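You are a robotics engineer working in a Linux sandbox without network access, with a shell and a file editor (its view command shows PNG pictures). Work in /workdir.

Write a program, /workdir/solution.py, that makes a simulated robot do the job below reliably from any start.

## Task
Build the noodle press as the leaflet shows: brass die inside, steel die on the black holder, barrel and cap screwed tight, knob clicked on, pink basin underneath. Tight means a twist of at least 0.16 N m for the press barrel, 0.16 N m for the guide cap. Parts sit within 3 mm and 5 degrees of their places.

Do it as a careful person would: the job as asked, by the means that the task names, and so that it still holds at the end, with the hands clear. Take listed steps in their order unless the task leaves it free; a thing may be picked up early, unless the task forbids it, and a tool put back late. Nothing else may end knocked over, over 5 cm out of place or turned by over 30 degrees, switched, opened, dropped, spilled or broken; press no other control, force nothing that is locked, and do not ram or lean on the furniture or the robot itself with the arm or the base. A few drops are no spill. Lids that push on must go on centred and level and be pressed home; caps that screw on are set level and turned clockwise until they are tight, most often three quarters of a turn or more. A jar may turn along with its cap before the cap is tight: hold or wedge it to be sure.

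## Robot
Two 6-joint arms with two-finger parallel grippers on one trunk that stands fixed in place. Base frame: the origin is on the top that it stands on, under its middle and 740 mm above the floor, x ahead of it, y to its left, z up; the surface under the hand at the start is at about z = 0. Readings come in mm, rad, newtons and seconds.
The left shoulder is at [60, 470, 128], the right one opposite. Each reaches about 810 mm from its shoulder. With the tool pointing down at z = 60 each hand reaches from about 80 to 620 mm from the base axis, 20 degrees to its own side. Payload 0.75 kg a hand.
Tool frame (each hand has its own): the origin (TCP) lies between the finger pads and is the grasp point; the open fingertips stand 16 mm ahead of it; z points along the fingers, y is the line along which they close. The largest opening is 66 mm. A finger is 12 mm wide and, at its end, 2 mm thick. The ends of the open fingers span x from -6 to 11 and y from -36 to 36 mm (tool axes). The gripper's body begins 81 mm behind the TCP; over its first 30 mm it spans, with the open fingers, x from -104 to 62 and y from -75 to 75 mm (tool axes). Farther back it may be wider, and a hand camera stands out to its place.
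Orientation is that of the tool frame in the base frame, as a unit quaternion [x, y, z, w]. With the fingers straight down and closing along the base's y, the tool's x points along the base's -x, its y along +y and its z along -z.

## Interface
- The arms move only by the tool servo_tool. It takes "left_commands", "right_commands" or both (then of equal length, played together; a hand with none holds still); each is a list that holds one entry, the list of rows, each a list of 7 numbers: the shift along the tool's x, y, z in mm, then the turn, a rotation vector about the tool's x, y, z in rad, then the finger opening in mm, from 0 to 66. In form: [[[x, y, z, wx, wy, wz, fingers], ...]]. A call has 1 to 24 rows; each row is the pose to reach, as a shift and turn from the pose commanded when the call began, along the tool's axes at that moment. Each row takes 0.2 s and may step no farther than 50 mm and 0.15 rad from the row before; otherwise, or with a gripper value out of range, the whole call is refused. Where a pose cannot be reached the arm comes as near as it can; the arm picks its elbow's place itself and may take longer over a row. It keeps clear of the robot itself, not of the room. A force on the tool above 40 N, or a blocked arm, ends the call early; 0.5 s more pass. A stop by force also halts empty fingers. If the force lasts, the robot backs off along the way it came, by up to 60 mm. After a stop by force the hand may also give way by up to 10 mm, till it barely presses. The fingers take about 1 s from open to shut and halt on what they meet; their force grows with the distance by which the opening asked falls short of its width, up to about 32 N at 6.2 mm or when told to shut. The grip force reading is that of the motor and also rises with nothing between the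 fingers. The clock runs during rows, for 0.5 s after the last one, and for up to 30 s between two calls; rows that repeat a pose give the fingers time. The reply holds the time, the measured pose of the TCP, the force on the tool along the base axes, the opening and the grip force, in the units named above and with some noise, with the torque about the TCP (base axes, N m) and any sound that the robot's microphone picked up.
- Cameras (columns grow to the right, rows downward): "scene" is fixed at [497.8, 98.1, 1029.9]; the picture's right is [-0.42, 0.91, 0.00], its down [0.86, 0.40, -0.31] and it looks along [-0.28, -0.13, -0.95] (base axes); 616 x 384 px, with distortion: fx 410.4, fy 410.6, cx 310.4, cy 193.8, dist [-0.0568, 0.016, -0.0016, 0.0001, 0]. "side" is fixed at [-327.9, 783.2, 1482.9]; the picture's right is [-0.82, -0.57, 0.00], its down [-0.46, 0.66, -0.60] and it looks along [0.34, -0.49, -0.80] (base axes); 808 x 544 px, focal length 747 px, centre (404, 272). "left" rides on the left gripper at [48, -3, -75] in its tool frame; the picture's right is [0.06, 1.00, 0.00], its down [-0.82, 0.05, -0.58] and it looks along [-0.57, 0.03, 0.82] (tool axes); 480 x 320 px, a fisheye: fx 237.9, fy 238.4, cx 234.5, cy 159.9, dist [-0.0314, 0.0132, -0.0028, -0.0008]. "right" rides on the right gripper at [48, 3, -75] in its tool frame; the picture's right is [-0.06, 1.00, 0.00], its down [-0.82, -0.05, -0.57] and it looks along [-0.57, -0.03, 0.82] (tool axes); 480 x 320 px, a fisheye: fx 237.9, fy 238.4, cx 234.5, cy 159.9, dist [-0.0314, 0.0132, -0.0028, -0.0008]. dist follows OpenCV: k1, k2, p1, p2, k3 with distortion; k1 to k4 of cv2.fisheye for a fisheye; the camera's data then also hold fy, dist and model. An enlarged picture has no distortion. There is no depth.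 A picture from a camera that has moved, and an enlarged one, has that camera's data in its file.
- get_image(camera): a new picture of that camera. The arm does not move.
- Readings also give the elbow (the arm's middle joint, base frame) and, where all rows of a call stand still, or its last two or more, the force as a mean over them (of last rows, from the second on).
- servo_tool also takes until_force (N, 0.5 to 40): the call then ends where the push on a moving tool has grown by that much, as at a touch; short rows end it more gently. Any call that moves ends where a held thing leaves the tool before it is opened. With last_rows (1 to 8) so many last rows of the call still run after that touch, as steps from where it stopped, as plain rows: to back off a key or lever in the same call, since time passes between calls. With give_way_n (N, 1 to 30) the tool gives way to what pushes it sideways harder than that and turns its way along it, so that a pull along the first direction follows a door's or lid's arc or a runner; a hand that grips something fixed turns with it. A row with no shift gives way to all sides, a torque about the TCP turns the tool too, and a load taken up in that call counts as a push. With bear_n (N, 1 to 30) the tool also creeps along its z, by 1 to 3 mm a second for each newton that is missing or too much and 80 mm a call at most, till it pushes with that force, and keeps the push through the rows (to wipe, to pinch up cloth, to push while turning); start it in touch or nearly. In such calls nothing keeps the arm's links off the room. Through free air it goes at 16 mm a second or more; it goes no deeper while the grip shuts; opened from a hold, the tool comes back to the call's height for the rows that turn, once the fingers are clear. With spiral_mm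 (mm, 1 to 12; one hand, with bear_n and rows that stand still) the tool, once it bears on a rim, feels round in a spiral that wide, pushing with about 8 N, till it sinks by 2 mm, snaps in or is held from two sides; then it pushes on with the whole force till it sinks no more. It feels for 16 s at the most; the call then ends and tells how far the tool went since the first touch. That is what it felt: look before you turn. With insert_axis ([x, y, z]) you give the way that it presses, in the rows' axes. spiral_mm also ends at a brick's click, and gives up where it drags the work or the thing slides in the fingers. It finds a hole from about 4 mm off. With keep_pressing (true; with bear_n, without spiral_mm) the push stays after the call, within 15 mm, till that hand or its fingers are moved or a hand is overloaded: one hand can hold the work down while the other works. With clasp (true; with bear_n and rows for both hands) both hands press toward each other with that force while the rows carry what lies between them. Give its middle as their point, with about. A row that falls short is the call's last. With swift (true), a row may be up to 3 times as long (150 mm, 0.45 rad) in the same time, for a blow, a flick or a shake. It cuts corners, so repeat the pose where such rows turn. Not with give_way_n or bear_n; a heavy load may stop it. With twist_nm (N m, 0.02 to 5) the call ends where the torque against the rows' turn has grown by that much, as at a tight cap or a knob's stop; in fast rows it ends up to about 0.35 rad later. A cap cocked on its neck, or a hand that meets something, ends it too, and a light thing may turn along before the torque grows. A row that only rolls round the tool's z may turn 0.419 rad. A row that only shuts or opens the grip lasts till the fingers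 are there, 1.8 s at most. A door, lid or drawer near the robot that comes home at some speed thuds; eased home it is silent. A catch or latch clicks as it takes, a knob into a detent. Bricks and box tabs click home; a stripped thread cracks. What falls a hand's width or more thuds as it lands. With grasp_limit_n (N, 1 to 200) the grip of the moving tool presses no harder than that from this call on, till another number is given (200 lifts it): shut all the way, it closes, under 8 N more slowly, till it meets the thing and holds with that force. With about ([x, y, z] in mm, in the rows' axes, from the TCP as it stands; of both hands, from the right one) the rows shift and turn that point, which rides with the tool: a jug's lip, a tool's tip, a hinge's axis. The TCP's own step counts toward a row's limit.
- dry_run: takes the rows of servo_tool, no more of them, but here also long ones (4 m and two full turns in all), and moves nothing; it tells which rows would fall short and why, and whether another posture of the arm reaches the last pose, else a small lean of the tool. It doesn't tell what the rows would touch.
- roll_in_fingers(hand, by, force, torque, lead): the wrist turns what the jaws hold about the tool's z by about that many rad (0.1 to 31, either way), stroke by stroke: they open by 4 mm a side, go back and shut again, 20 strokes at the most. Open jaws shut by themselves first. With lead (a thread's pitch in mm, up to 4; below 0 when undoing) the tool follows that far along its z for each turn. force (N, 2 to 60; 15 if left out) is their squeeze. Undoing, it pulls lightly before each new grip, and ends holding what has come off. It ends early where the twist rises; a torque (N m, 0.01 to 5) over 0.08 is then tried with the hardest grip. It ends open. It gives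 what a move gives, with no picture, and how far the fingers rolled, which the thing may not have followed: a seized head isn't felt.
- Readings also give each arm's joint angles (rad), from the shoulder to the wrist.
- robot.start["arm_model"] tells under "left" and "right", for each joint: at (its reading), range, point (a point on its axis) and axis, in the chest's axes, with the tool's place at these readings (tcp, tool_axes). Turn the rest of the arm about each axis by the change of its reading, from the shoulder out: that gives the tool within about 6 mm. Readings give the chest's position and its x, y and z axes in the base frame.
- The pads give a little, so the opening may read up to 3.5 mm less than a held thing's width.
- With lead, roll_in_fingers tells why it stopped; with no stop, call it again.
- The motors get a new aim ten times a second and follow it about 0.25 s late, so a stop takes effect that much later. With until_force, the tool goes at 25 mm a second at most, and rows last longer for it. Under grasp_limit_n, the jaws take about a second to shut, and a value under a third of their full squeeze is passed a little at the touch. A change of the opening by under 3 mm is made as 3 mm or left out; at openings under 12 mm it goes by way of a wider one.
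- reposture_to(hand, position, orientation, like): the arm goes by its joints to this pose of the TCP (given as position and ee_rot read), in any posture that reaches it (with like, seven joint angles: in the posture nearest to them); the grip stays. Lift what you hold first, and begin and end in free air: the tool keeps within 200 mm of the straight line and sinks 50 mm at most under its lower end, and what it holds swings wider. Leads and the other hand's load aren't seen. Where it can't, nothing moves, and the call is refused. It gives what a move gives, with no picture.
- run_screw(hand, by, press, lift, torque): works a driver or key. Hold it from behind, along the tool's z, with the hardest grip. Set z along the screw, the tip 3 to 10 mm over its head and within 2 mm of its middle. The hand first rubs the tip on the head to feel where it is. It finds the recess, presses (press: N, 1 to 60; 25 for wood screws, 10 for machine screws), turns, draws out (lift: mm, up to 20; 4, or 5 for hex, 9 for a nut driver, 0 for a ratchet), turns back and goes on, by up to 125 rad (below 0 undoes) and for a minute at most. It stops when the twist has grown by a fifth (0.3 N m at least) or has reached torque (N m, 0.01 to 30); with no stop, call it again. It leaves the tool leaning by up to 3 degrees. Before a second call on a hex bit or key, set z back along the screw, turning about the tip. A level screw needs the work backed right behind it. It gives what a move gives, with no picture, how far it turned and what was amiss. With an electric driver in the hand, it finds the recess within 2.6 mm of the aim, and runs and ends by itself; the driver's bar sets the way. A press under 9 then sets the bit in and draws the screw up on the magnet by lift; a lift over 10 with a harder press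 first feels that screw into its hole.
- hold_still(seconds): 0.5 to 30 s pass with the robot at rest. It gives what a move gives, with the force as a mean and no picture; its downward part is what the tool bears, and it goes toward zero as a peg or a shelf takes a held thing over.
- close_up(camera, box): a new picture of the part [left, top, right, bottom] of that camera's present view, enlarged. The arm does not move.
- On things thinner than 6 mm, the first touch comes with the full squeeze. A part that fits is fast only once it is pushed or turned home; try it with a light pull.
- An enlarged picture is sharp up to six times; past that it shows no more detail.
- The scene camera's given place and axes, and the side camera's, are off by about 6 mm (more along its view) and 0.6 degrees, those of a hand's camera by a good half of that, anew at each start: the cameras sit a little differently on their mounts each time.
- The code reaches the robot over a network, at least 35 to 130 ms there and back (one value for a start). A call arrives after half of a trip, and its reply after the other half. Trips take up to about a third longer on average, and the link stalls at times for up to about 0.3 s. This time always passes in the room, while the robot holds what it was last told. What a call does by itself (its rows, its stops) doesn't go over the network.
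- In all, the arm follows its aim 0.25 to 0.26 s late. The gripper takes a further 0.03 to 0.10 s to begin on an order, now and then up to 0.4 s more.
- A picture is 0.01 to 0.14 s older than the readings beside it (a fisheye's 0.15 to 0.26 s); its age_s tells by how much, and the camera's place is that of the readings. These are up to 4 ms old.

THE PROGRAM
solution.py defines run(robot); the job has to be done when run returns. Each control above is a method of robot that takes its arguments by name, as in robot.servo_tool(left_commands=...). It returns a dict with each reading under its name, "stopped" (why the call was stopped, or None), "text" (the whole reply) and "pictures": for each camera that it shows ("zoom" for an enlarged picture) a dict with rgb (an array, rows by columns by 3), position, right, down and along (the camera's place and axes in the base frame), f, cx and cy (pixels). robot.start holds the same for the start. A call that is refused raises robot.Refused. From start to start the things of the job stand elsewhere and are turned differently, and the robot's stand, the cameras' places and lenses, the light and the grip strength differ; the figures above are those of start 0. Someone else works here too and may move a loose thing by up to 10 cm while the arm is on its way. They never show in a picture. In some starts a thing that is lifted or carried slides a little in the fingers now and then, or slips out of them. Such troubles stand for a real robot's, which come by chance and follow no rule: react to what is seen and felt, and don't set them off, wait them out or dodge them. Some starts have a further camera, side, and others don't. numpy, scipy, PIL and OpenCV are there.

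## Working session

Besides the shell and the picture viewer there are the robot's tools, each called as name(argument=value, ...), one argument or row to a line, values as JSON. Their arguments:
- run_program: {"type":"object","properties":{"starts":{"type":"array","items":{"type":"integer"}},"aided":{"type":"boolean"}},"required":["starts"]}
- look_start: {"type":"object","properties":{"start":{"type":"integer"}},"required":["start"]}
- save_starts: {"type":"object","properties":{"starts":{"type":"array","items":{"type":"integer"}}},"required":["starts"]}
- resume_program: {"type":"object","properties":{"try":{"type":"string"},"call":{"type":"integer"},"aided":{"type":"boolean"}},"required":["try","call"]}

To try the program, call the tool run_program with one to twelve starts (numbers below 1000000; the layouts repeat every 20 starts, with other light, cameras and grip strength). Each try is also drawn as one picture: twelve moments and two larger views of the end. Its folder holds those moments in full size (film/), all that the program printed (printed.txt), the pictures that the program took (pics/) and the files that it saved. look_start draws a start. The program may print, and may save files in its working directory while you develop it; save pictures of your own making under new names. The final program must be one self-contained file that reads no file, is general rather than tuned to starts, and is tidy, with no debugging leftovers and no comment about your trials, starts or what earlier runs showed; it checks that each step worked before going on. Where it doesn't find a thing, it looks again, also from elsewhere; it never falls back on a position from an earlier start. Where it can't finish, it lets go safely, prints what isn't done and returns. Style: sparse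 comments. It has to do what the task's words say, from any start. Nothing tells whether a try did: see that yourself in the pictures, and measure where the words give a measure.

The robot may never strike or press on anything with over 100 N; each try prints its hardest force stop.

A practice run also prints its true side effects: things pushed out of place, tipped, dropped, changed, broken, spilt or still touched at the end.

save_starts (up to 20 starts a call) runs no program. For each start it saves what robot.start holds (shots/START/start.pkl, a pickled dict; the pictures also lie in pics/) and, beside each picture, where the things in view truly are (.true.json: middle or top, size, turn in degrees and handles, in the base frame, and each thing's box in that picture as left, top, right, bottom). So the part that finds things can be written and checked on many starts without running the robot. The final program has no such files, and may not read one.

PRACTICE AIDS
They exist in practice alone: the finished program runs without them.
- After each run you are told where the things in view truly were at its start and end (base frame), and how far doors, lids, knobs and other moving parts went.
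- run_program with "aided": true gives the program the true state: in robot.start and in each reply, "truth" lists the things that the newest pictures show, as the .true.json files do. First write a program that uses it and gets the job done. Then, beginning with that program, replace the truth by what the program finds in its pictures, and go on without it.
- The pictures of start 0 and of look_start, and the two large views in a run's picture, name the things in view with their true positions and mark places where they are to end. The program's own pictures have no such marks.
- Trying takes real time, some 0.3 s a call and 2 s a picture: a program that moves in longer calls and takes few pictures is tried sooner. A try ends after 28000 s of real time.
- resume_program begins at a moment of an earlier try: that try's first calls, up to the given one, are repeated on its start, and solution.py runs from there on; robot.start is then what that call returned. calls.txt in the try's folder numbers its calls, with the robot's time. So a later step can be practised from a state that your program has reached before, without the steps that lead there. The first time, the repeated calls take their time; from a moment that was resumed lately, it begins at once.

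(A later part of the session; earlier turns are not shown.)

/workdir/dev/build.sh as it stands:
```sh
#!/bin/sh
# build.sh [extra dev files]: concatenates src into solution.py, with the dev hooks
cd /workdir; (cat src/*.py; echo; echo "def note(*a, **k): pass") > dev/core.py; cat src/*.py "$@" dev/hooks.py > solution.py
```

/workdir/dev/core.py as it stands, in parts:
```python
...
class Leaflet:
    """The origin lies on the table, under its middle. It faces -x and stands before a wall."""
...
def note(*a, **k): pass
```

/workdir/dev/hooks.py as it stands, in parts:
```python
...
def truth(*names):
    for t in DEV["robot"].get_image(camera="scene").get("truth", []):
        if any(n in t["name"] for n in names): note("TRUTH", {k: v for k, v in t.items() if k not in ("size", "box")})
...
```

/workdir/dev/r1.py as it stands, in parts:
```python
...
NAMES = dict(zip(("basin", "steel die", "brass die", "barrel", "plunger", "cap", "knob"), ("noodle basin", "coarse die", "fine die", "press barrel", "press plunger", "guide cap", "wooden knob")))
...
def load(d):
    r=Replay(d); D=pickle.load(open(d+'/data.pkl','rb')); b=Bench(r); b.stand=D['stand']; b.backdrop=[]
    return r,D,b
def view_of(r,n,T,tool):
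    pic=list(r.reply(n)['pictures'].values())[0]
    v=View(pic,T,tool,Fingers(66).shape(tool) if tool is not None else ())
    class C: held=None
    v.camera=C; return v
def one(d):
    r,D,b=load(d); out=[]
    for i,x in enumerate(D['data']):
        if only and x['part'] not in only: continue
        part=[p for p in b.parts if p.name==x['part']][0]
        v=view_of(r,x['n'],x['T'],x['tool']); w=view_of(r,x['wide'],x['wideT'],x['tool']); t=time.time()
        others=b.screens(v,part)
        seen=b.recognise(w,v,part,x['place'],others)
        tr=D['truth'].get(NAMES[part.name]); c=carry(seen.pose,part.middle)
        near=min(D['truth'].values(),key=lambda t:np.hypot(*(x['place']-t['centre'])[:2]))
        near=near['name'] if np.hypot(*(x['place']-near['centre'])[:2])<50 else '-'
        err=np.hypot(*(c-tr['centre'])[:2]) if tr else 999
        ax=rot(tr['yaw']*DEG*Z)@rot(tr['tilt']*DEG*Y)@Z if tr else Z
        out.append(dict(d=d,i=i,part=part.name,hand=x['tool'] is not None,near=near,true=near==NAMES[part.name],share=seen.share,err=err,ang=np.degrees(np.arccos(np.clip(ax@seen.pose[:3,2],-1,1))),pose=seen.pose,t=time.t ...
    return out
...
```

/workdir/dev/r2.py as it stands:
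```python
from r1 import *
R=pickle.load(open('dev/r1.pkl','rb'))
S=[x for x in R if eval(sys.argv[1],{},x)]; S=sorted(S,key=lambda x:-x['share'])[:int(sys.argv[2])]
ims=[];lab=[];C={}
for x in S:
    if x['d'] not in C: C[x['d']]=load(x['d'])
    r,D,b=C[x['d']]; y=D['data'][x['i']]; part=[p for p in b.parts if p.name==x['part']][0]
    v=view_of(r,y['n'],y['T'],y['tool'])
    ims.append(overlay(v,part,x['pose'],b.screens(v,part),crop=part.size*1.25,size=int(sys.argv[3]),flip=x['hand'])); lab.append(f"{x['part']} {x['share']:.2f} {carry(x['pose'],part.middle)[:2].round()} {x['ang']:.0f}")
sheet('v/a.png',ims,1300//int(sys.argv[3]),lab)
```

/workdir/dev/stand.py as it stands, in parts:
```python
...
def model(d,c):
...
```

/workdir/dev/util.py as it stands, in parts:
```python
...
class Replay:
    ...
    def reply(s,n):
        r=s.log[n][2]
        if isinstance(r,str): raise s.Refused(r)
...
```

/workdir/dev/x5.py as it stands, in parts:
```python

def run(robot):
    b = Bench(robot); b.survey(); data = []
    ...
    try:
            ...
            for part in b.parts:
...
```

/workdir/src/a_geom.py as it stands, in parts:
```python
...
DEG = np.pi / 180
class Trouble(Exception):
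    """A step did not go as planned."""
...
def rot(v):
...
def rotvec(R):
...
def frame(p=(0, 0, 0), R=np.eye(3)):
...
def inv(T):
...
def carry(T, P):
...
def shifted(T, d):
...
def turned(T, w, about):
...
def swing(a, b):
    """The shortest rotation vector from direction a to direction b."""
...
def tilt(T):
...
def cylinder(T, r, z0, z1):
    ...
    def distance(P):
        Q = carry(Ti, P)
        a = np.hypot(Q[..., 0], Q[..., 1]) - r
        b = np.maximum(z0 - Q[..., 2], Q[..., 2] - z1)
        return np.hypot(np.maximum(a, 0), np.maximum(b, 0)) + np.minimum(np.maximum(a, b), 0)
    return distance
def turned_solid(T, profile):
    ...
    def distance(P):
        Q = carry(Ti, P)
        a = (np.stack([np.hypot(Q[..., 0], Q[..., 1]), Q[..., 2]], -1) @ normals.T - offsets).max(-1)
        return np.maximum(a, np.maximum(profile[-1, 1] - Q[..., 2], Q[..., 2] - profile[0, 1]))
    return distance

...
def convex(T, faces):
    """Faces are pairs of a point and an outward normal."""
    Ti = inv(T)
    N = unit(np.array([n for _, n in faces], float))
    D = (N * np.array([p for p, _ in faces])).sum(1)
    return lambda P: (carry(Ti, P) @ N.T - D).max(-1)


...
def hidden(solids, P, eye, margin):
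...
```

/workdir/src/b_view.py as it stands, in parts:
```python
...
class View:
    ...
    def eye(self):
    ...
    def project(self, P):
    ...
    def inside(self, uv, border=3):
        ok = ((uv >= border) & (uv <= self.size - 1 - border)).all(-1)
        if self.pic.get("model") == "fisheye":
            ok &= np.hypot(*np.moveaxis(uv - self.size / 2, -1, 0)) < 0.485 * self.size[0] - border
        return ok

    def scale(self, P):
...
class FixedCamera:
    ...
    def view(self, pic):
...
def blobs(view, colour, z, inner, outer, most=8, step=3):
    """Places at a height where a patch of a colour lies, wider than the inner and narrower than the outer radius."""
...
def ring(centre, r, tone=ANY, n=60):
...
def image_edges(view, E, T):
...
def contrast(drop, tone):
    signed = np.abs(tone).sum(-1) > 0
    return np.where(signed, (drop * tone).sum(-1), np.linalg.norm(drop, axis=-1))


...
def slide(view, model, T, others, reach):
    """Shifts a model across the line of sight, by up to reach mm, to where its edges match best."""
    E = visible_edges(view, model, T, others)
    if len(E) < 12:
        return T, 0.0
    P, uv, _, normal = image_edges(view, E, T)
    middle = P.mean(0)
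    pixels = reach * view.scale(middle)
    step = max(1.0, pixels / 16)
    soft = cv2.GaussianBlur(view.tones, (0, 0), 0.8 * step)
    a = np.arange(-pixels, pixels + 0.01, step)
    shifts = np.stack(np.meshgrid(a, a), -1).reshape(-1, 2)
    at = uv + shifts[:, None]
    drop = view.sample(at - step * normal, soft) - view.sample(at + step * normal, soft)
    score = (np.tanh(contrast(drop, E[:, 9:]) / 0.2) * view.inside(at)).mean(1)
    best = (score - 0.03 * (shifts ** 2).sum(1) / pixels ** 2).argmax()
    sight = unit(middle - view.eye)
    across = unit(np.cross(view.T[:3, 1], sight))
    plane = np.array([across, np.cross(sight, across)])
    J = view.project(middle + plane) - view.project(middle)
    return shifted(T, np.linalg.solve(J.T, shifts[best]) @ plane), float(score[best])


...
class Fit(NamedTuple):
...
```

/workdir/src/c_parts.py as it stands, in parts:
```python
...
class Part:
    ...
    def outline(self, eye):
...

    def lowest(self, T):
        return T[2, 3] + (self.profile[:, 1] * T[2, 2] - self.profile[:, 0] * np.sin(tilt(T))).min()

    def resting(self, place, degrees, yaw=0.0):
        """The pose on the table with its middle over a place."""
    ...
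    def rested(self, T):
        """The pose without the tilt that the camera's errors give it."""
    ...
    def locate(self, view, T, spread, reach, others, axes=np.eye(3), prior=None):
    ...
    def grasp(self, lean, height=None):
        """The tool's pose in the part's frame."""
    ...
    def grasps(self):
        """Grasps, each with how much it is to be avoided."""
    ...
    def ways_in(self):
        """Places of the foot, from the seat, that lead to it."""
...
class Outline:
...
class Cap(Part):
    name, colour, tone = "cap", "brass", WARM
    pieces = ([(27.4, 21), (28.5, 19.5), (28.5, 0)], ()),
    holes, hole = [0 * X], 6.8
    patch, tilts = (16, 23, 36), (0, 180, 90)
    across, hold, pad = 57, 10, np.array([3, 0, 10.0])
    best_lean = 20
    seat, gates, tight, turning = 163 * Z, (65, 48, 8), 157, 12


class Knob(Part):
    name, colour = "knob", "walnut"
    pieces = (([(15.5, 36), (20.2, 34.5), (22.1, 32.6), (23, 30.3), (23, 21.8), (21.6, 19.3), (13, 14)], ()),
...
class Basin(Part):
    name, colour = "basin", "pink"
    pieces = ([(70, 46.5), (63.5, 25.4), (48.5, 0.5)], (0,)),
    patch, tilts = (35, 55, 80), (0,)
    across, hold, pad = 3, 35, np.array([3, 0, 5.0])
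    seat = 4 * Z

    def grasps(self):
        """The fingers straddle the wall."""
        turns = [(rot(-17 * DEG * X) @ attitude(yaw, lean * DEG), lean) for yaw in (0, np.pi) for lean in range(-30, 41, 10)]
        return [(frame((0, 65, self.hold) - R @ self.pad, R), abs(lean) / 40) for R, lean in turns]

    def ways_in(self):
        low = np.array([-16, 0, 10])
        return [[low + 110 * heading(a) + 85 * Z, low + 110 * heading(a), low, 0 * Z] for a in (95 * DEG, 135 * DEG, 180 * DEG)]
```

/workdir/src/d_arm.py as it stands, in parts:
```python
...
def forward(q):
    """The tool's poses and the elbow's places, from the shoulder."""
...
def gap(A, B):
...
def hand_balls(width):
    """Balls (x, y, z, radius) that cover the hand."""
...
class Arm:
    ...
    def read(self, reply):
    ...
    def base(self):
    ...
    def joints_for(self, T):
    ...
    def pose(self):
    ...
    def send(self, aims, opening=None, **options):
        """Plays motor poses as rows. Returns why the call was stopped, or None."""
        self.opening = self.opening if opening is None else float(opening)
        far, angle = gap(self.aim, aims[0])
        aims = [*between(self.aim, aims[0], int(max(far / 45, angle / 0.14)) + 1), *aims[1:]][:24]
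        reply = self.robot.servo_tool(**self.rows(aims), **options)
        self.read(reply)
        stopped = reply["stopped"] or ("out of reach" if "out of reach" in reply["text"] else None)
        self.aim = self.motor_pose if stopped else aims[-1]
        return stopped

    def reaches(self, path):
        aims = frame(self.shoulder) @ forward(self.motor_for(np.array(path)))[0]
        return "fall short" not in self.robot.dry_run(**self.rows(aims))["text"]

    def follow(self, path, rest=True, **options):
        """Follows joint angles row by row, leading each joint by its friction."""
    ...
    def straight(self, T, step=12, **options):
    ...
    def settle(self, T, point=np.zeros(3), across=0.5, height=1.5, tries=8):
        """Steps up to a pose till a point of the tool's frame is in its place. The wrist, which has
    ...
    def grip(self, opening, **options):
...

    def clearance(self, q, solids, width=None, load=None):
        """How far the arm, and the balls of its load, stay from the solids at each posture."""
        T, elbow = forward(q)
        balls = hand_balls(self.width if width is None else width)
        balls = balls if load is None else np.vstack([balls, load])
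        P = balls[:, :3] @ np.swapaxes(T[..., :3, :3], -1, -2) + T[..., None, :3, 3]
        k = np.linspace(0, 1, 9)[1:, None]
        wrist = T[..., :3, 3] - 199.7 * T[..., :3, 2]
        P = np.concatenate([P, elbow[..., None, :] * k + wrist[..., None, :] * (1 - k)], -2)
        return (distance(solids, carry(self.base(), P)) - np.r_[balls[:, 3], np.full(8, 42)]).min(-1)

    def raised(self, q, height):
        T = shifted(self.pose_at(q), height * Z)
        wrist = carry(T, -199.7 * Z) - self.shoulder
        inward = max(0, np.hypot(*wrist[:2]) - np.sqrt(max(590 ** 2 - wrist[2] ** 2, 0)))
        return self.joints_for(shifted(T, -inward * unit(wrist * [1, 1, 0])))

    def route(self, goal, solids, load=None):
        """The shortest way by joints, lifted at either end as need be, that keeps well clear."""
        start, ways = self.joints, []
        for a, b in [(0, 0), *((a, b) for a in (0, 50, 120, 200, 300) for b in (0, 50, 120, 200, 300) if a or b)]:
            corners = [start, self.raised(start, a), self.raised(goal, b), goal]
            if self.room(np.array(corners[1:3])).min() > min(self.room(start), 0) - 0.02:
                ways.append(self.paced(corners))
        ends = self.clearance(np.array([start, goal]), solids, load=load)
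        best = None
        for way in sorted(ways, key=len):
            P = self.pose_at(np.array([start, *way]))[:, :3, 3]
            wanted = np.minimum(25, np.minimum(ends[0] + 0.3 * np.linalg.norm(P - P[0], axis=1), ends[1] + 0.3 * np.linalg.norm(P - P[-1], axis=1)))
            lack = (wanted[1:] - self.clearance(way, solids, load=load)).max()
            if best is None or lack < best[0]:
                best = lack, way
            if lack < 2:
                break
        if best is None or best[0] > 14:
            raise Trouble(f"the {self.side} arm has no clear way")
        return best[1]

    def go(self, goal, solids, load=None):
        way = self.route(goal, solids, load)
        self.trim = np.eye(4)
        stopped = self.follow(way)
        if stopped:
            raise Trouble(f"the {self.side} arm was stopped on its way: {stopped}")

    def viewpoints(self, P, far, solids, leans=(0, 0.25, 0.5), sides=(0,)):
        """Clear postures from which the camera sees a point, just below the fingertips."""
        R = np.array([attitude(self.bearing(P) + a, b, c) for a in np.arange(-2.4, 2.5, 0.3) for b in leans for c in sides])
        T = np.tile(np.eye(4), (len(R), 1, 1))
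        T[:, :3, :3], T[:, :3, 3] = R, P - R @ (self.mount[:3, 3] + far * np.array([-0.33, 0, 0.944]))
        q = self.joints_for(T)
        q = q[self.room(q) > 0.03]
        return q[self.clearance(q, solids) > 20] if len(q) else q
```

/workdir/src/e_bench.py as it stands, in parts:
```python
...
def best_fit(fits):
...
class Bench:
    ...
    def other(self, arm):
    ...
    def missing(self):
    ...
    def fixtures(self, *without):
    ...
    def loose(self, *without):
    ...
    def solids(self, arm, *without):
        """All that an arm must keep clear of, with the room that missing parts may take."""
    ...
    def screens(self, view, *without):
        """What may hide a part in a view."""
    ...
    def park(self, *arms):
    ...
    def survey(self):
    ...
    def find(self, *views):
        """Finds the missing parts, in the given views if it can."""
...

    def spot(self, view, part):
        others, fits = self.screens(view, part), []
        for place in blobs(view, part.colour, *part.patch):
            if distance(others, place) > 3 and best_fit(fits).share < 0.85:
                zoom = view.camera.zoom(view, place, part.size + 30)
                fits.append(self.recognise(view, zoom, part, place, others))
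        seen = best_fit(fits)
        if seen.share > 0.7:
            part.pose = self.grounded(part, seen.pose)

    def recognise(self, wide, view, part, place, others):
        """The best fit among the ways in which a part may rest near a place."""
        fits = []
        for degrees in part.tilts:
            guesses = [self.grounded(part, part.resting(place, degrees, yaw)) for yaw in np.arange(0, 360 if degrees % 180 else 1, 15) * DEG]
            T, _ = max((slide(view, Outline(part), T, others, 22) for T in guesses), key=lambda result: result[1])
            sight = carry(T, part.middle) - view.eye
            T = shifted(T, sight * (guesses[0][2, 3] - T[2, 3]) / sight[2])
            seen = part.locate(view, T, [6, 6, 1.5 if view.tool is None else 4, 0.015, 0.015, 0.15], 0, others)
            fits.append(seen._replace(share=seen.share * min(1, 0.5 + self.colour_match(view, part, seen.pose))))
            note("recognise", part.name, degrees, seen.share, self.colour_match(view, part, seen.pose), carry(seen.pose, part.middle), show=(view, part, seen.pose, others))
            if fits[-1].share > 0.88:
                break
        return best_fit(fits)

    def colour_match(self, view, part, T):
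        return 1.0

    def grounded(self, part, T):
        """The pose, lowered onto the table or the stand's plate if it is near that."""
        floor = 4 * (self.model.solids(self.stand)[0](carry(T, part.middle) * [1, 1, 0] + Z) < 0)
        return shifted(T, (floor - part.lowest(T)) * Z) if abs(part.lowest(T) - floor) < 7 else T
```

View /workdir/v/a.png

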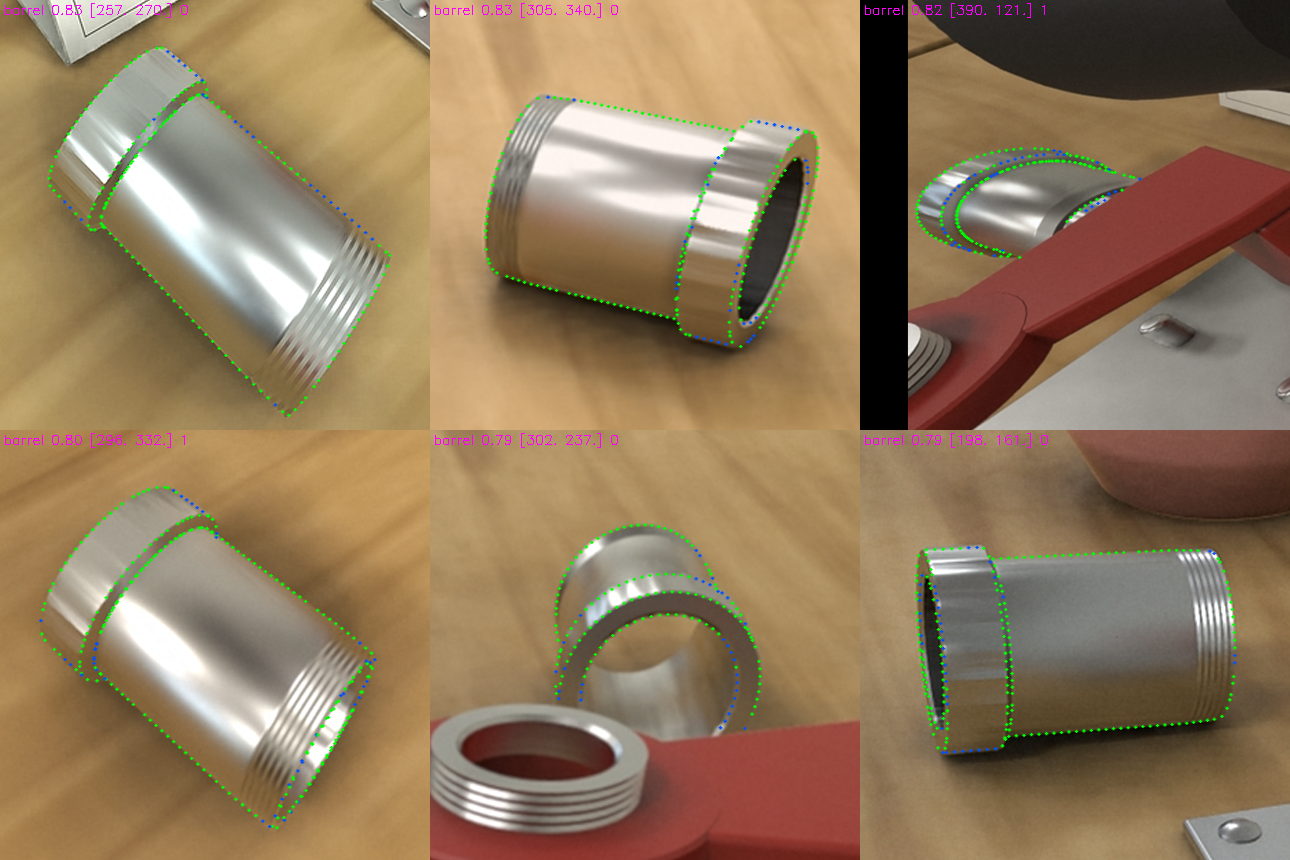

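```bash
cd /workdir && python - <<'EOF'
p='/workdir/src/b_view.py'; s=open(p).read()
s=s.replace('''        ok = ((uv >= border) & (uv <= self.size - 1 - border)).all(-1)
        if self.pic.get("model") == "fisheye":
            ok &= np.hypot(*np.moveaxis(uv - self.size / 2, -1, 0)) < 0.485 * self.size[0] - border
        return ok
''','''        (w, h), u, v = self.size / 2, uv[..., 0] + 0.5, uv[..., 1] + 0.5
        ok = (np.abs(u - w) < w - border) & (np.abs(v - h) < h - border)
        return ok & (np.hypot(u - w, v - h) < 0.97 * w - border) if self.pic.get("model") == "fisheye" else ok
''')
s=s.replace('''    signed = np.abs(tone).sum(-1) > 0
    return np.where(signed, (drop * tone).sum(-1), np.linalg.norm(drop, axis=-1))
''','''    return np.where(tone.any(-1), np.einsum("...k,...k", drop, tone), np.sqrt(np.einsum("...k,...k", drop, drop)))
''')
s=s.replace('''        return T, 0.0
    P, uv, _, normal = image_edges(view, E, T)
''','''        return T, 0.0
    E = E[::len(E) // 120 + 1]
    P, uv, _, normal = image_edges(view, E, T)
''')
open(p,'w').write(s)
p='/workdir/src/a_geom.py'; s=open(p).read()
s=s.replace('''        a = (np.stack([np.hypot(Q[..., 0], Q[..., 1]), Q[..., 2]], -1) @ normals.T - offsets).max(-1)
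        return np.maximum(a, np.maximum(profile[-1, 1] - Q[..., 2], Q[..., 2] - profile[0, 1]))
''','''        r, z = np.hypot(Q[..., 0], Q[..., 1]), Q[..., 2]
        return np.max([profile[-1, 1] - z, z - profile[0, 1], *(a * r + b * z - c for (a, b), c in zip(normals, offsets))], axis=0)
''')
s=s.replace('''        Q = carry(Ti, P)
        d = np.maximum(low - Q, Q - high)
        return np.linalg.norm(np.maximum(d, 0), axis=-1) + np.minimum(d.max(-1), 0)
''','''        Q = carry(Ti, P)
        d = np.moveaxis(np.maximum(low - Q, Q - high), -1, 0).copy()
        return np.sqrt((np.maximum(d, 0) ** 2).sum(0)) + np.minimum(d.max(0), 0)
''')
s=s.replace('''    return lambda P: (carry(Ti, P) @ N.T - D).max(-1)
''','''    N, D = N @ Ti[:3, :3], D - N @ Ti[:3, 3]
    return lambda P: np.max([P @ n - d for n, d in zip(N, D)], axis=0)
''')
open(p,'w').write(s)
p='/workdir/src/c_parts.py'; s=open(p).read()
s=s.replace('''    def lowest(self, T):''','''    def exposed(self, view, T, others):
        """How much of the part a view shows."""
        P = carry(T, self.outline(carry(inv(T), view.eye))[::3, :3])
        return (view.inside(view.project(P)) & ~hidden([*others, *view.fingers], P, view.eye, -2)).mean()

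    def lowest(self, T):''')
s=s.replace('''    seat, gates, tight, turning = 163 * Z, (65, 48, 8), 157, 12
''','''    seat, gates, tight, turning = 163 * Z, (65, 48, 8), 157, 12

    def marks(self, eye):
        return super().marks(eye) if eye[2] > 0 else [ring(0 * Z, 25)]
''')
open(p,'w').write(s)
p='/workdir/src/e_bench.py'; s=open(p).read()
a=s.index('    def spot('); b=s.index('    def grounded(')
s=s[:a]+'''    def spot(self, view, part):
        others, fits = self.screens(view, part), []
        for place in blobs(view, part.colour, *part.patch):
            if distance(others, place) > 3 and best_fit(fits).share < 0.75:
                fits.append(self.recognise(view.camera.zoom(view, place, part.size + 30), part, place, others))
        seen = best_fit(fits)
        if seen.share > 0.55:
            part.pose = self.grounded(part, seen.pose)

    def recognise(self, view, part, place, others):
        """The best fit among the ways in which a part may rest near a place."""
        fits = []
        for degrees in part.tilts:
            guesses = [self.grounded(part, part.resting(place, degrees, yaw)) for yaw in np.arange(0, 360 if degrees % 180 else 1, 15) * DEG]
            T, _ = max((slide(view, Outline(part), T, others, 22) for T in guesses), key=lambda result: result[1])
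            sight = carry(T, part.middle) - view.eye
            T = shifted(T, sight * (guesses[0][2, 3] - T[2, 3]) / sight[2])
            T, share, information = part.locate(view, T, [6, 6, 1.5 if view.tool is None else 4, 0.015, 0.015, 0.15], 0, others)
            share *= min(1, part.exposed(view, T, others) / 0.75) * (distance(others, carry(T, part.balls()[:, :3])).min() > -6)
            fits.append(Fit(T, share - 0.1 * (degrees != part.tilts[0]), information))
            note("recognise", part.name, degrees, share, carry(T, part.middle), show=(view, part, T, others))
            if share > 0.85:
                break
        return best_fit(fits)

'''+s[b:]
open(p,'w').write(s)
p='/workdir/dev/r1.py'; s=open(p).read()
s=s.replace("b.recognise(w,v,","b.recognise(v,").replace("w=view_of(r,x['wide'],x['wideT'],x['tool']); ","").replace("b.backdrop=[]","b.backdrop=Leaflet().solids(frame(np.array(D['truth']['leaflet']['centre'])*[1,1,0]))")
open(p,'w').write(s)
EOF
dev/build.sh dev/x5.py; (OMP_NUM_THREADS=1 OPENBLAS_NUM_THREADS=1 timeout 560 python dev/r1.py > /tmp/r1.txt 2>&1 &) 
cat > src/f_job.py <<'EOF'


# ---------------------------------------------------------------- the job

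def backed(T, d):
    return T @ frame(-d * Z)


def yaws(T, step=10):
    """A turned part's pose at each turn about its axis, from the one with its y level."""
    start = np.arctan2(T[2, 1], T[2, 0]) if abs(T[2, 2]) < 0.9 else -np.arctan2(T[1, 0], T[0, 0])
    return T @ frame(R=rot(start * Z)) @ np.array([frame(R=rot(a * Z)) for a in np.arange(0, 360, step) * DEG])


def rate(arm, stages, fixtures, loose, width, margin=0.0):
    """The cost of each choice of tool poses, one for each stage, that the arm passes in turn."""
    q = np.stack([arm.joints_for(tools) for tools in stages], 1)
    room = arm.room(q).min(1) - 9 * (np.ptp(q, axis=1).max(1) > 1.2)
    cost = 4 * np.maximum(0, 0.3 - room) + 0.15 * np.abs(q[:, 0, 3]) + 0.1 * np.abs(q[:, 0, 5])
    cost[room < margin] = np.inf
    ok = np.isfinite(cost)
    if ok.any():
        balls = hand_balls(width)
        fixed, free = (arm.clearances(q[ok], solids, balls).min(1) for solids in (fixtures, loose))
        tips = np.r_[np.clip(balls[:, 2] + 40, 0, 50) / 3, np.zeros(8)]
        cost[ok] += np.where(np.minimum(fixed, free - 1).min(1) > 2.5, 0.1 * np.maximum(0, 20 - np.minimum(fixed + tips, free).min(1)), np.inf)
    return cost


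class Job(Bench):

    # --- choosing

    def rate(self, arm, part, stages, width, margin=0.0, without=()):
        return rate(arm, stages, self.fixtures(part), self.loose(part, *without), width, margin)

    def takes(self, arm, part, T, G, without=()):
        """The tool's best pose for a grasp on a part that rests at T, and its cost."""
        tools = yaws(T) @ G
        cost = self.rate(arm, part, [tools, backed(tools, 30), backed(tools, 60), backed(tools, 90), shifted(tools, 50 * Z)], part.opening, without=without)
        return tools[cost.argmin()], cost.min()

    def mounts(self, arm, part, G):
        """The tool's best pose at a part's seat, the way to it, and its cost."""
        tools, options = yaws(self.stand @ frame(part.seat)) @ G, []
        for way in part.ways_in():
            steps = np.vstack([np.linspace(a, b, 3) for a, b in zip(way, way[1:])])
            cost = self.rate(arm, part, [tools, backed(tools, 25), *(shifted(tools, step) for step in steps)], part.across + 12)
            balls = part.balls()
            if distance(self.loose(part), carry(self.stand, part.seat + balls[:, :3] + steps[:, None])).min() > 8 or len(way) < 3:
                options.append((tools[cost.argmin()], way, cost.min()))
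        return min(options, key=lambda option: option[2], default=(None, None, np.inf))

    def direct(self, part, T):
        """The arm and grasp that best bring a part from T to its seat, and their cost."""
        best = None, None, np.inf
        for G, dislike in sorted(part.grasps(), key=lambda grasp: grasp[1]):
            for arm in self.arms:
                cost = dislike
                if cost < best[2]:
                    cost += self.takes(arm, part, T, G)[1]
                if cost < best[2]:
                    cost += self.mounts(arm, part, G)[2]
                if cost < best[2]:
                    best = arm, G, cost
        return best

    # --- taking

    def measure(self, arm, part, view, T, spread, reach, axes=np.eye(3)):
        zoom, others = arm.zoom(view, carry(T, part.middle), part.size + reach), self.screens(view, part)
        seen = part.locate(zoom, T, spread, reach, others, axes)
        note("measure", part.name, seen.share, carry(seen.pose, part.middle) - carry(T, part.middle), swing(T[:3, 2], seen.pose[:3, 2]) / DEG, show=(zoom, part, seen.pose, others))
        return seen

    def lose(self, part, place):
        part.pose, part.last, part.mounted = None, place, False

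    def pick(self, arm, part, G):
        tool, cost = self.takes(arm, part, part.pose, G)
        top = carry(part.pose, part.balls()[:, :3])[:, 2].max()
        over = np.clip((top + 8 - carry(tool, 16 * Z)[2]) / max(-tool[2, 2], 0.1), 20, 55)
        self.park(self.other(arm))
        arm.opening = part.opening
        arm.go(arm.joints_for(backed(tool, over + 35)), self.solids(arm))
        T = part.pose
        for back, reach in ((over, 16), (0, 6), (0, 4)):
            seen = self.measure(arm, part, arm.look(), T, [reach, reach, 4, 0.02, 0.02, 0.15], reach)
            if seen.share < 0.5:
                self.lose(part, carry(T, part.middle))
                raise Trouble(f"the {part.name} is not where it was")
            T = part.rested(seen.pose)
            part.pose = self.grounded(part, T)
            tool = min(yaws(T, 2) @ G, key=lambda U: gap(U, tool)[1])
            if arm.straight(backed(tool, back)) if reach > 4 else arm.settle(tool, part.pad, 1.0, 1.2, 4):
                raise Trouble(f"the {arm.side} hand was stopped at the {part.name}")
        holding = inv(arm.pose) @ T
        arm.grip(0)
        note("gripped", arm.width, arm.reply[arm.side + "_finger_force"], carry(holding, part.hold * Z) - carry(inv(G), part.hold * Z))
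        if not -5 < arm.width - part.across < 4:
            arm.grip(part.opening)
            self.lose(part, carry(T, part.middle))
            raise Trouble(f"the fingers missed the {part.name}")
        holding[1, 3] -= (holding @ G)[1, 3]
        arm.held, arm.holding, part.pose, part.mounted = part, holding, None, False
        arm.straight(shifted(arm.pose, 50 * Z))
        self.check_hold(arm, arm.look())

    def check_hold(self, arm, view):
        """Measures how the part sits in the fingers."""
        for spread, reach in (([3, 1, 3, 0.03, 0.1, 0.03], 4), ([10, 1.5, 10, 0.05, 0.4, 0.05], 15)):
            seen = self.measure(arm, arm.held, view, view.tool @ arm.holding, spread, reach, view.tool[:3, :3])
            if seen.share > 0.55:
                arm.holding = inv(view.tool) @ seen.pose
                return
        raise Trouble(f"the {arm.held.name} is not seen in the fingers")

    def release(self, arm):
        part = arm.held
        arm.follow([arm.joints])
        part.pose, arm.held = arm.pose @ arm.holding, None
        arm.grip(min(66, part.across + 14))
        arm.straight(backed(arm.pose, 30))

    # --- setting on

    def upright(self, arm, foot):
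        """The tool's pose, with the least turn, that holds the part upright with its foot at a place."""
        T = arm.pose @ arm.holding
        return frame(foot, rot(swing(T[:3, 2], Z)) @ T[:3, :3]) @ inv(arm.holding)

    def align(self, arm, foot):
        """Brings the held part's foot to a place, till a picture shows it there."""
        for look in range(5):
            self.check_hold(arm, self.sight(arm))
            T = arm.pose @ arm.holding
            note("off", T[:3, 3] - foot, tilt(T) / DEG)
            if np.hypot(*(T[:2, 3] - foot[:2])) < 0.7 and abs(T[2, 3] - foot[2]) < 3 and tilt(T) < 1.5 * DEG:
                return
            arm.settle(self.upright(arm, foot), arm.holding[:3, 3], height=2.5)

    def lower(self, arm, foot):
        """Lowers the held part in short steps, each put right sideways."""
        start = carry(arm.pose, arm.holding[:3, 3])[2]
        for z in np.linspace(start, foot[2], int((start - foot[2]) / 14) + 2)[1:]:
            if arm.settle(self.upright(arm, np.r_[foot[:2], z]), arm.holding[:3, 3], 0.9, 3, 3):
                raise Trouble(f"the {arm.held.name} met something")

    def mount(self, arm, part):
        tool, way, cost = self.mounts(arm, part, inv(arm.holding))
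        if not np.isfinite(cost):
            raise Trouble(f"no way to set the {part.name} on")
        seat = carry(self.stand, part.seat)
        arm.go(arm.joints_for(shifted(tool, way[0])), self.solids(arm))
        self.check_hold(arm, self.sight(arm))
        for step in way[1:-1]:
            arm.straight(self.upright(arm, seat + step))
        for gate in part.gates:
            self.lower(arm, seat + (gate + 5) * Z)
            self.align(arm, seat + (gate + 5) * Z)
        stopped = arm.straight(self.upright(arm, seat - 2 * Z), 3)
        note("seated", stopped, carry(arm.pose @ arm.holding, 0 * Z) - seat, arm.reply[arm.side + "_wrist_force"])
        self.check_hold(arm, self.sight(arm))
        note("seated", carry(arm.pose @ arm.holding, 0 * Z) - seat, tilt(arm.pose @ arm.holding) / DEG)

    def inspect(self, arm, part):
        seen = self.measure(arm, part, self.sight(arm), part.pose, [3, 3, 3, 0.04, 0.04, 0.04], 5)
        note("inspect", part.name, seen.pose[:3, 3] - carry(self.stand, part.seat), tilt(seen.pose) / DEG)
        part.pose, part.mounted = part.rested(seen.pose), True

    # --- screwing

    def plan_strokes(self, part):
        """The arm, grasp and range of turns about the neck that give long strokes with little lean."""
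        options = []
        angles = -np.arange(0, 720, 10) * DEG
        for arm in self.arms:
            for lean in range(-40, 41, 5):
                G = part.grasp(lean, part.turning)
                tools = self.stand @ frame(part.seat) @ np.array([frame(R=rot(a * Z)) for a in angles[:36]]) @ G
                good = np.tile(np.isfinite(self.rate(arm, part, [tools, shifted(tools, -7 * Z)], 66, 0.05)), 2)
                entry = np.tile(np.isfinite(self.rate(arm, part, [tools, backed(tools, 25)], 66)), 2)
                q = np.tile(arm.joints_for(tools), (2, 1))
                for first in np.flatnonzero(good[:36]):
                    last = first
                    while last < first + 24 and good[last + 1] and np.abs(q[last + 1] - q[last]).max() < 0.5:
                        last += 1
                    if last > first + 3 and entry[(first + last) // 2]:
                        cost = 12 / (last - first) + abs(lean) / 30 - 0.1 * arm.room(q[first:last + 1]).min()
                        options.append((cost, arm, G, angles[first], angles[last]))
        if not options:
            raise Trouble(f"no way to turn the {part.name}")
        return min(options, key=lambda option: option[0])[1:]

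    def screw(self, part):
        arm, G, first, last = self.plan_strokes(part)
        note("strokes", arm.side, 180 - tilt(G) / DEG, first / DEG, last / DEG)
        self.park(self.other(arm))
        foot = np.r_[self.stand[:2, 3], part.pose[2, 3]]

        def tool(angle, sink=0.0):
            return frame(foot - sink * Z, rot(angle * Z)) @ G

        def arc(a, b, sink=0.0):
            n = int(abs(b - a) / 0.12) + 1
            return arm.joints_for(np.array([tool(a + k * (b - a), k * sink) for k in np.arange(1, n + 1) / n]))

        def height():
            seen = self.measure(arm, part, self.sight(arm), frame(foot), [1, 1, 3, 0.01, 0.01, 0.01], 3)
            foot[2] = seen.pose[2, 3]
            part.pose = frame(foot)

        angle = (first + last) / 2
        arm.opening = 66
        arm.go(arm.joints_for(backed(tool(angle), 25)), self.solids(arm))
        height()
        arm.straight(tool(angle))
        for stroke in range(24):
            arm.follow(arc(angle, first))
            height()
            arm.settle(tool(first), part.pad, 0.7, 1.5, 4)
            arm.grip(0)
            stopped = arm.follow(arc(first, last, (first - last) / np.pi), rest=False, twist_nm=0.3)
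            angle = first - (first - rotvec(arm.pose @ inv(G))[2] + 0.3) % (2 * np.pi) + 0.3
            note("stroke", stroke, foot[2], arm.width, angle / DEG, np.dot(arm.reply[arm.side + "_moment"], arm.motor_pose[:3, 2]), arm.reply[arm.side + "_wrist_force"], stopped)
            foot[2] -= (first - angle) / np.pi
            if stopped:
                arm.send([turned(arm.aim, -0.15 * Z, carry(arm.aim, inv(G)[:3, 3]))] * 2)
                note("retight", np.dot(arm.reply[arm.side + "_moment"], arm.motor_pose[:3, 2]))
            else:
                arm.follow([arm.joints])
            arm.grip(66)
            if stopped:
                break
        arm.follow(arc(angle, (first + last) / 2))
        arm.straight(backed(arm.pose, 25))
        height()
        note("height", foot[2])
        self.model.fixed.append(part)

    def place(self, part):
        arm, G, cost = self.direct(part, part.pose)
        note("PLAN", part.name, arm and arm.side, cost, arm and 180 - tilt(G) / DEG)
        if arm is None:
            raise Trouble(f"no way to bring the {part.name} to its place")
        self.pick(arm, part, G)
        self.mount(arm, part)
        return arm
EOF
python - <<'EOF'
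p='/workdir/src/d_arm.py'; s=open(p).read()
a=s.index('    def clearance(self'); b=s.index('    def raised(')
s=s[:a]+'''    def clearances(self, q, solids, balls):
        """How far each of the hand's balls, and eight along the forearm, stay from the solids at each posture."""
        T, elbow = forward(q)
        P = balls[:, :3] @ np.swapaxes(T[..., :3, :3], -1, -2) + T[..., None, :3, 3]
        k = np.linspace(0, 1, 9)[1:, None]
        wrist = T[..., :3, 3] - 199.7 * T[..., :3, 2]
        P = np.concatenate([P, elbow[..., None, :] * k + wrist[..., None, :] * (1 - k)], -2)
        return distance(solids, carry(self.base(), P)) - np.r_[balls[:, 3], np.full(8, 42)]

    def clearance(self, q, solids):
        balls = hand_balls(max(self.width, self.opening))
        if self.held:
            load = self.held.balls()
            balls = np.vstack([balls, np.c_[carry(self.holding, load[:, :3]), load[:, 3]]])
        return self.clearances(q, solids, balls).min(-1)

'''+s[b:]
s=s.replace("def route(self, goal, solids, load=None):","def route(self, goal, solids):").replace(", solids, load=load)",", solids)").replace("def go(self, goal, solids, load=None):","def go(self, goal, solids):").replace("self.route(goal, solids, load)","self.route(goal, solids)")
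s=s.replace('''        self.aim = self.motor_pose if stopped else aims[-1]
        return stopped
''','''        self.aim = self.motor_pose if stopped else aims[-1]
        if self.held and self.opening == 0 and ("left the tool" in reply["text"] or self.width < self.held.across - 7):
            part, self.held = self.held, None
            part.last = carry(self.pose @ self.holding, part.middle)
            raise Trouble(f"the {part.name} slipped out of the fingers")
        return stopped
''')
open(p,'w').write(s)
p='/workdir/src/c_parts.py'; s=open(p).read()
s=s.replace("    seat = 4 * Z\n","    seat, gates = 4 * Z, (3,)\n")
open(p,'w').write(s)
EOF
cat > dev/x6.py <<'EOF'

def run(robot):
    j = Job(robot); j.survey(); j.find(); basin, steel, brass, barrel, plunger, cap, knob = j.parts
    for part in j.parts:
        for attempt in range(4):
            try:
                if j.missing(): j.find()
                A = j.place(part); break
            except Trouble as e:
                note("TROUBLE", e); print(e); truth(NAMES[part.name])
                for A in j.arms:
                    if A.held: return
                    if A.pose[2, 3] < 200: A.straight(backed(A.pose, 50))
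        else: return
        if part is knob:
            axis = [float(x) for x in -A.pose[2, :3]]
            st = A.send([A.aim] * 3, bear_n=25, spiral_mm=3, insert_axis=axis)
            note("press", st, carry(A.pose @ A.holding, 0 * Z) - carry(j.stand, knob.seat), A.reply[A.side + "_wrist_force"])
            j.check_hold(A, j.sight(A))
        j.release(A); j.inspect(A, part); truth(NAMES[part.name])
        if part.tight: j.screw(part); truth(NAMES[part.name])
    j.park()
EOF
sleep 240; cat /tmp/r1.txt
```

```text
basin fixed t 0.1 good 46 61 63 70 89 90 93 99 99 99 100 100 100 100 100 100 100 100
    wrong pose 15
    false 23- 10- 0-
basin hand t 0.1 good 69 72 76 77 79 79 81 81 82 83 84 89 90 91 96 96 97 98 99 100 100 100 100 100 100 100
    wrong pose 27 25 20
    false 25- 22- 0- 0- 0- 0- 0-
steel die fixed t 0.1 good 29 30 39 60 62 65 67 70 85 87 88 88 88 89 91 95
    wrong pose 65 54
    false 40plu 35plu 34plu 33plu 33plu 32plu 32bar 32plu 31bar 30plu
steel die hand t 0.1 good 60 70 72 72 72 80 83 85 86 89 89 90 90 91 92 92 92 93 94 94 94 94 96 97 97
    wrong pose 83
    false 59- 46- 45plu 45plu 44plu 44plu 42plu 39plu 37plu 36plu
brass die fixed t 0.1 good 69 76 77 80 81 82 82 82 83 84 85 85 86 86 87 87 88 93
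    wrong pose 83
    false 22cap 20cap 19cap 19cap 17cap 16cap 15cap 13cap 13cap 13cap
brass die hand t 0.1 good 49 68 78 81 85 87 87 87 89 90 92 93 94 96 96 97 97 99 99 99 99 99 99
    wrong pose 83 35 9
    false 27cap 26cap 26cap 26cap 25cap 25cap 24cap 24cap 24cap 21cap
barrel fixed t 0.7 good 68 71 71 73 74 74 74 77 79 82 82 82 88 89
    wrong pose 61
    false 34- 34die 33- 29die 26plu 25- 24- 23- 22plu 22plu
barrel hand t 0.6 good 63 66 66 69 69 74 76 77 77 77 79 79 80 83 83 86 88 90
    wrong pose 34 21
    false 59- 41- 39- 38- 37plu 37- 37- 37plu 36- 34die
plunger fixed t 0.4 good 81 81 84 85 86 87 87 87 88 88 89 90 92 93 95 97 98 99 99
    wrong pose
    false 48die 47die 41die 41die 38die 38- 38die 37die 36- 35die
plunger hand t 0.4 good 66 70 74 76 82 84 84 86 86 86 87 87 88 88 88 89 89 90 91 93 94 94 96 97 99 99 100
    wrong pose 71
    false 67- 49die 49- 47die 44die 44die 43die 42- 41die 40die
cap fixed t 0.4 good 49 53 54 55 57 57 61 63 64 64 65 69 70 70 72 74 88
    wrong pose 0
    false 25die 22die 22die 21die 17die 16die 15die 15die 14die 14die
cap hand t 0.3 good 25 58 59 64 65 68 70 70 71 72 73 77 78 79 79 81 83 85 86 86 87 88 88 90 90 90 90 90 91 92 93 94 94 95 95
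    wrong pose 23
    false 37die 30- 30die 22die 22die 21die 21- 20die 19- 19-
knob fixed t 0.9 good 0 48 48 49 56 57 59 60 60 61 63 65 65 67 69 78 78 82
    wrong pose 92 50
    false 52- 32- 24- 23- 21- 20- 20- 19- 16- 15-
knob hand t 0.6 good 63 67 75 77 84 88 88 89 89 90 91 94 94 94 95 95 95 96 96 97 97 99
    wrong pose 95 46 36
    false 48- 44- 44- 40- 39- 39- 36- 36- 35- 34-
```

```bash
cd /workdir && python dev/r2.py "(not true and err>=14 and share>.5) or (true and not (err<14 and ang<12) and share>.5) or (true and part=='cap' and share<.56)" 20 260; dev/build.sh dev/x6.py; python -c "import solution"
```

```text
(no output)
```

View /workdir/v/a.png

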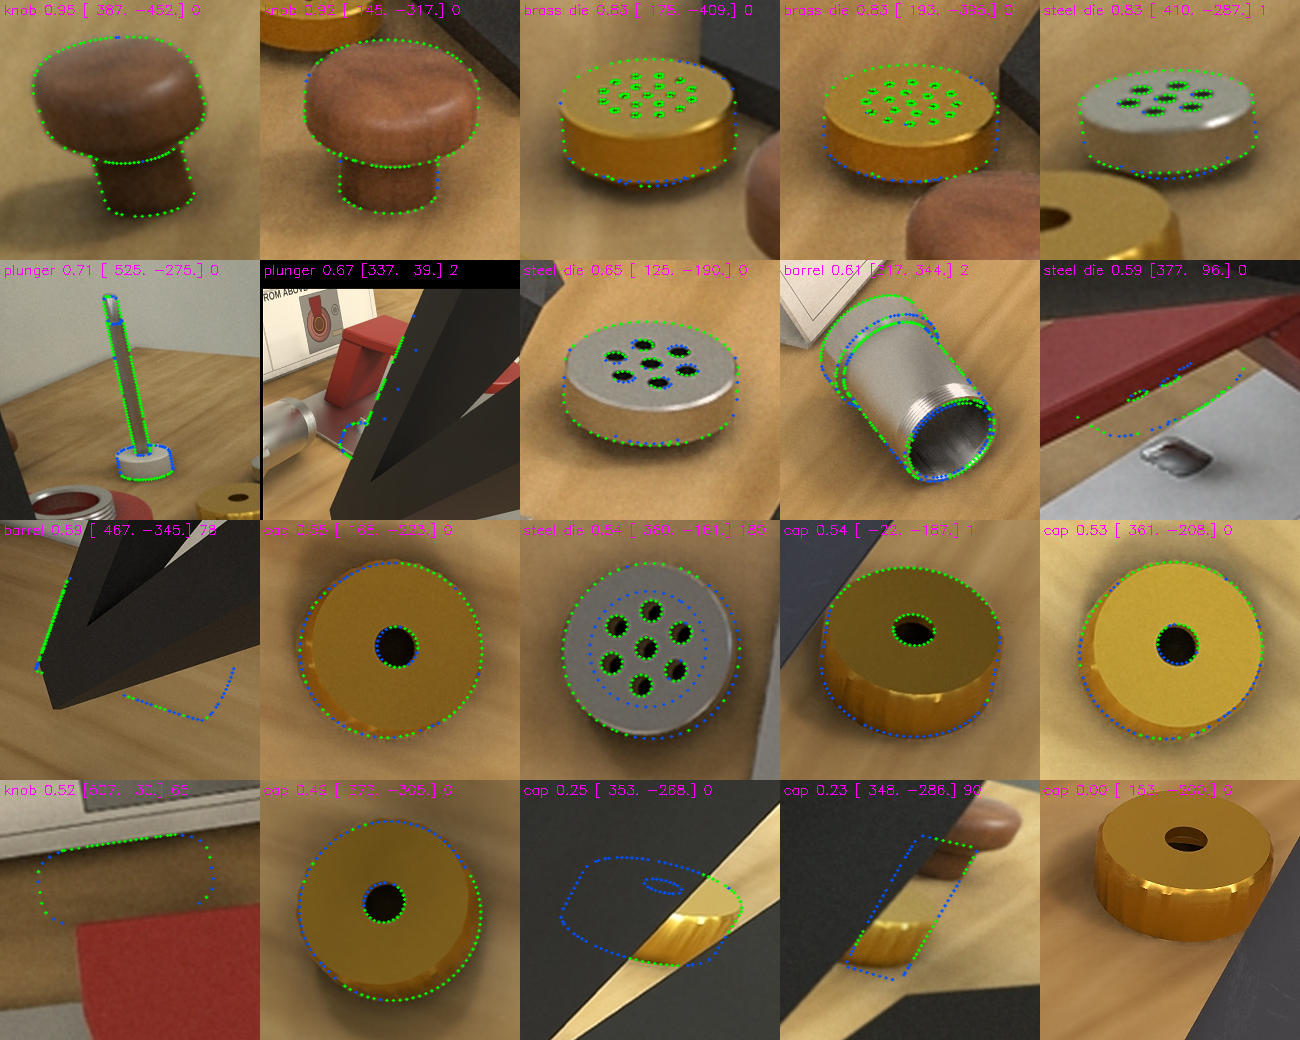

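```bash
cd /workdir && sed -i 's|min(1, part.exposed(view, T, others) / 0.75)|min(1, part.exposed(view, T, others) / 0.85) ** 2|; s|        if seen.share > 0.55:\n            part.pose = self.grounded|XX|' src/e_bench.py && python - <<'EOF'
p='/workdir/src/e_bench.py'; s=open(p).read()
s=s.replace('''        if seen.share > 0.55:
            part.pose = self.grounded''','''        if seen.share > 0.52:
            part.pose = self.grounded''')
open(p,'w').write(s)
EOF
dev/build.sh dev/x6.py
```

```text
(no output)
```

run_program(
  starts=[42,50],
  aided=true,
)

```text
start 42: the program ran to its end; ended at 839 s after 651 calls; force stops 0; side effects: none; picture: runs/029_start42/film.png
truly, at the start (base frame, mm): noodle basin middle [166.0, 277.0, 24.0], turned 54.0 degrees; fine die middle [237.0, -256.0, 8.0], turned -46.0 degrees; coarse die middle [195.0, -329.0, 8.0], turned 96.0 degrees; press plunger middle [395.0, -408.0, 63.0], turned -138.0 degrees; press barrel middle [355.0, 160.0, 27.0], turned -172.0 degrees; guide cap middle [361.0, -208.0, 11.0], turned -104.0 degrees; wooden knob middle [186.0, -160.0, 18.0], turned 131.0 degrees; leaflet middle [531.0, 10.0, 133.0], turned -90.0 degrees
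truly, at the end (base frame, mm): noodle basin middle [268.0, 9.0, 28.0], turned 66.0 degrees; coarse die middle [302.0, -97.0, 21.0], turned 140.0 degrees; press plunger middle [267.0, 11.0, 166.0], turned -36.0 degrees; press barrel middle [267.0, 10.0, 128.0], turned -62.0 degrees; guide cap middle [267.0, 10.0, 168.0], turned -94.0 degrees; wooden knob middle [268.0, 10.0, 232.0], turned 118.0 degrees
the barrel is not where it was

start 50: the program ran to its end; ended at 120 s after 84 calls; force stops 0; side effects: np bowl is still touched; picture: runs/029_start50/film.png
truly, at the start (base frame, mm): noodle basin middle [103.0, 213.0, 24.0], turned -13.0 degrees; fine die middle [254.0, -162.0, 8.0], turned -7.0 degrees; coarse die middle [362.0, -215.0, 8.0], turned -155.0 degrees; press plunger middle [329.0, -297.0, 63.0], turned 49.0 degrees; press barrel middle [302.0, 331.0, 27.0], turned -160.0 degrees; guide cap middle [173.0, -222.0, 11.0], turned 142.0 degrees; wooden knob middle [227.0, -350.0, 18.0], turned 125.0 degrees; leaflet middle [481.0, 60.0, 133.0], turned -90.0 degrees
truly, at the end (base frame, mm): noodle basin middle [102.0, 216.0, 67.0], turned -14.0 degrees; fine die middle [254.0, -162.0, 8.0], turned -7.0 degrees; coarse die middle [362.0, -215.0, 8.0], turned -155.0 degrees; press plunger middle [329.0, -297.0, 63.0], turned 49.0 degrees; press barrel middle [302.0, 331.0, 27.0], turned -160.0 degrees; guide cap middle [173.0, -222.0, 11.0], turned 142.0 degrees; wooden knob middle [227.0, -350.0, 18.0], turned 125.0 degrees; leaflet middle [481.0, 60.0, 133.0], turned -90.0 degrees
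no way to set the basin on
```

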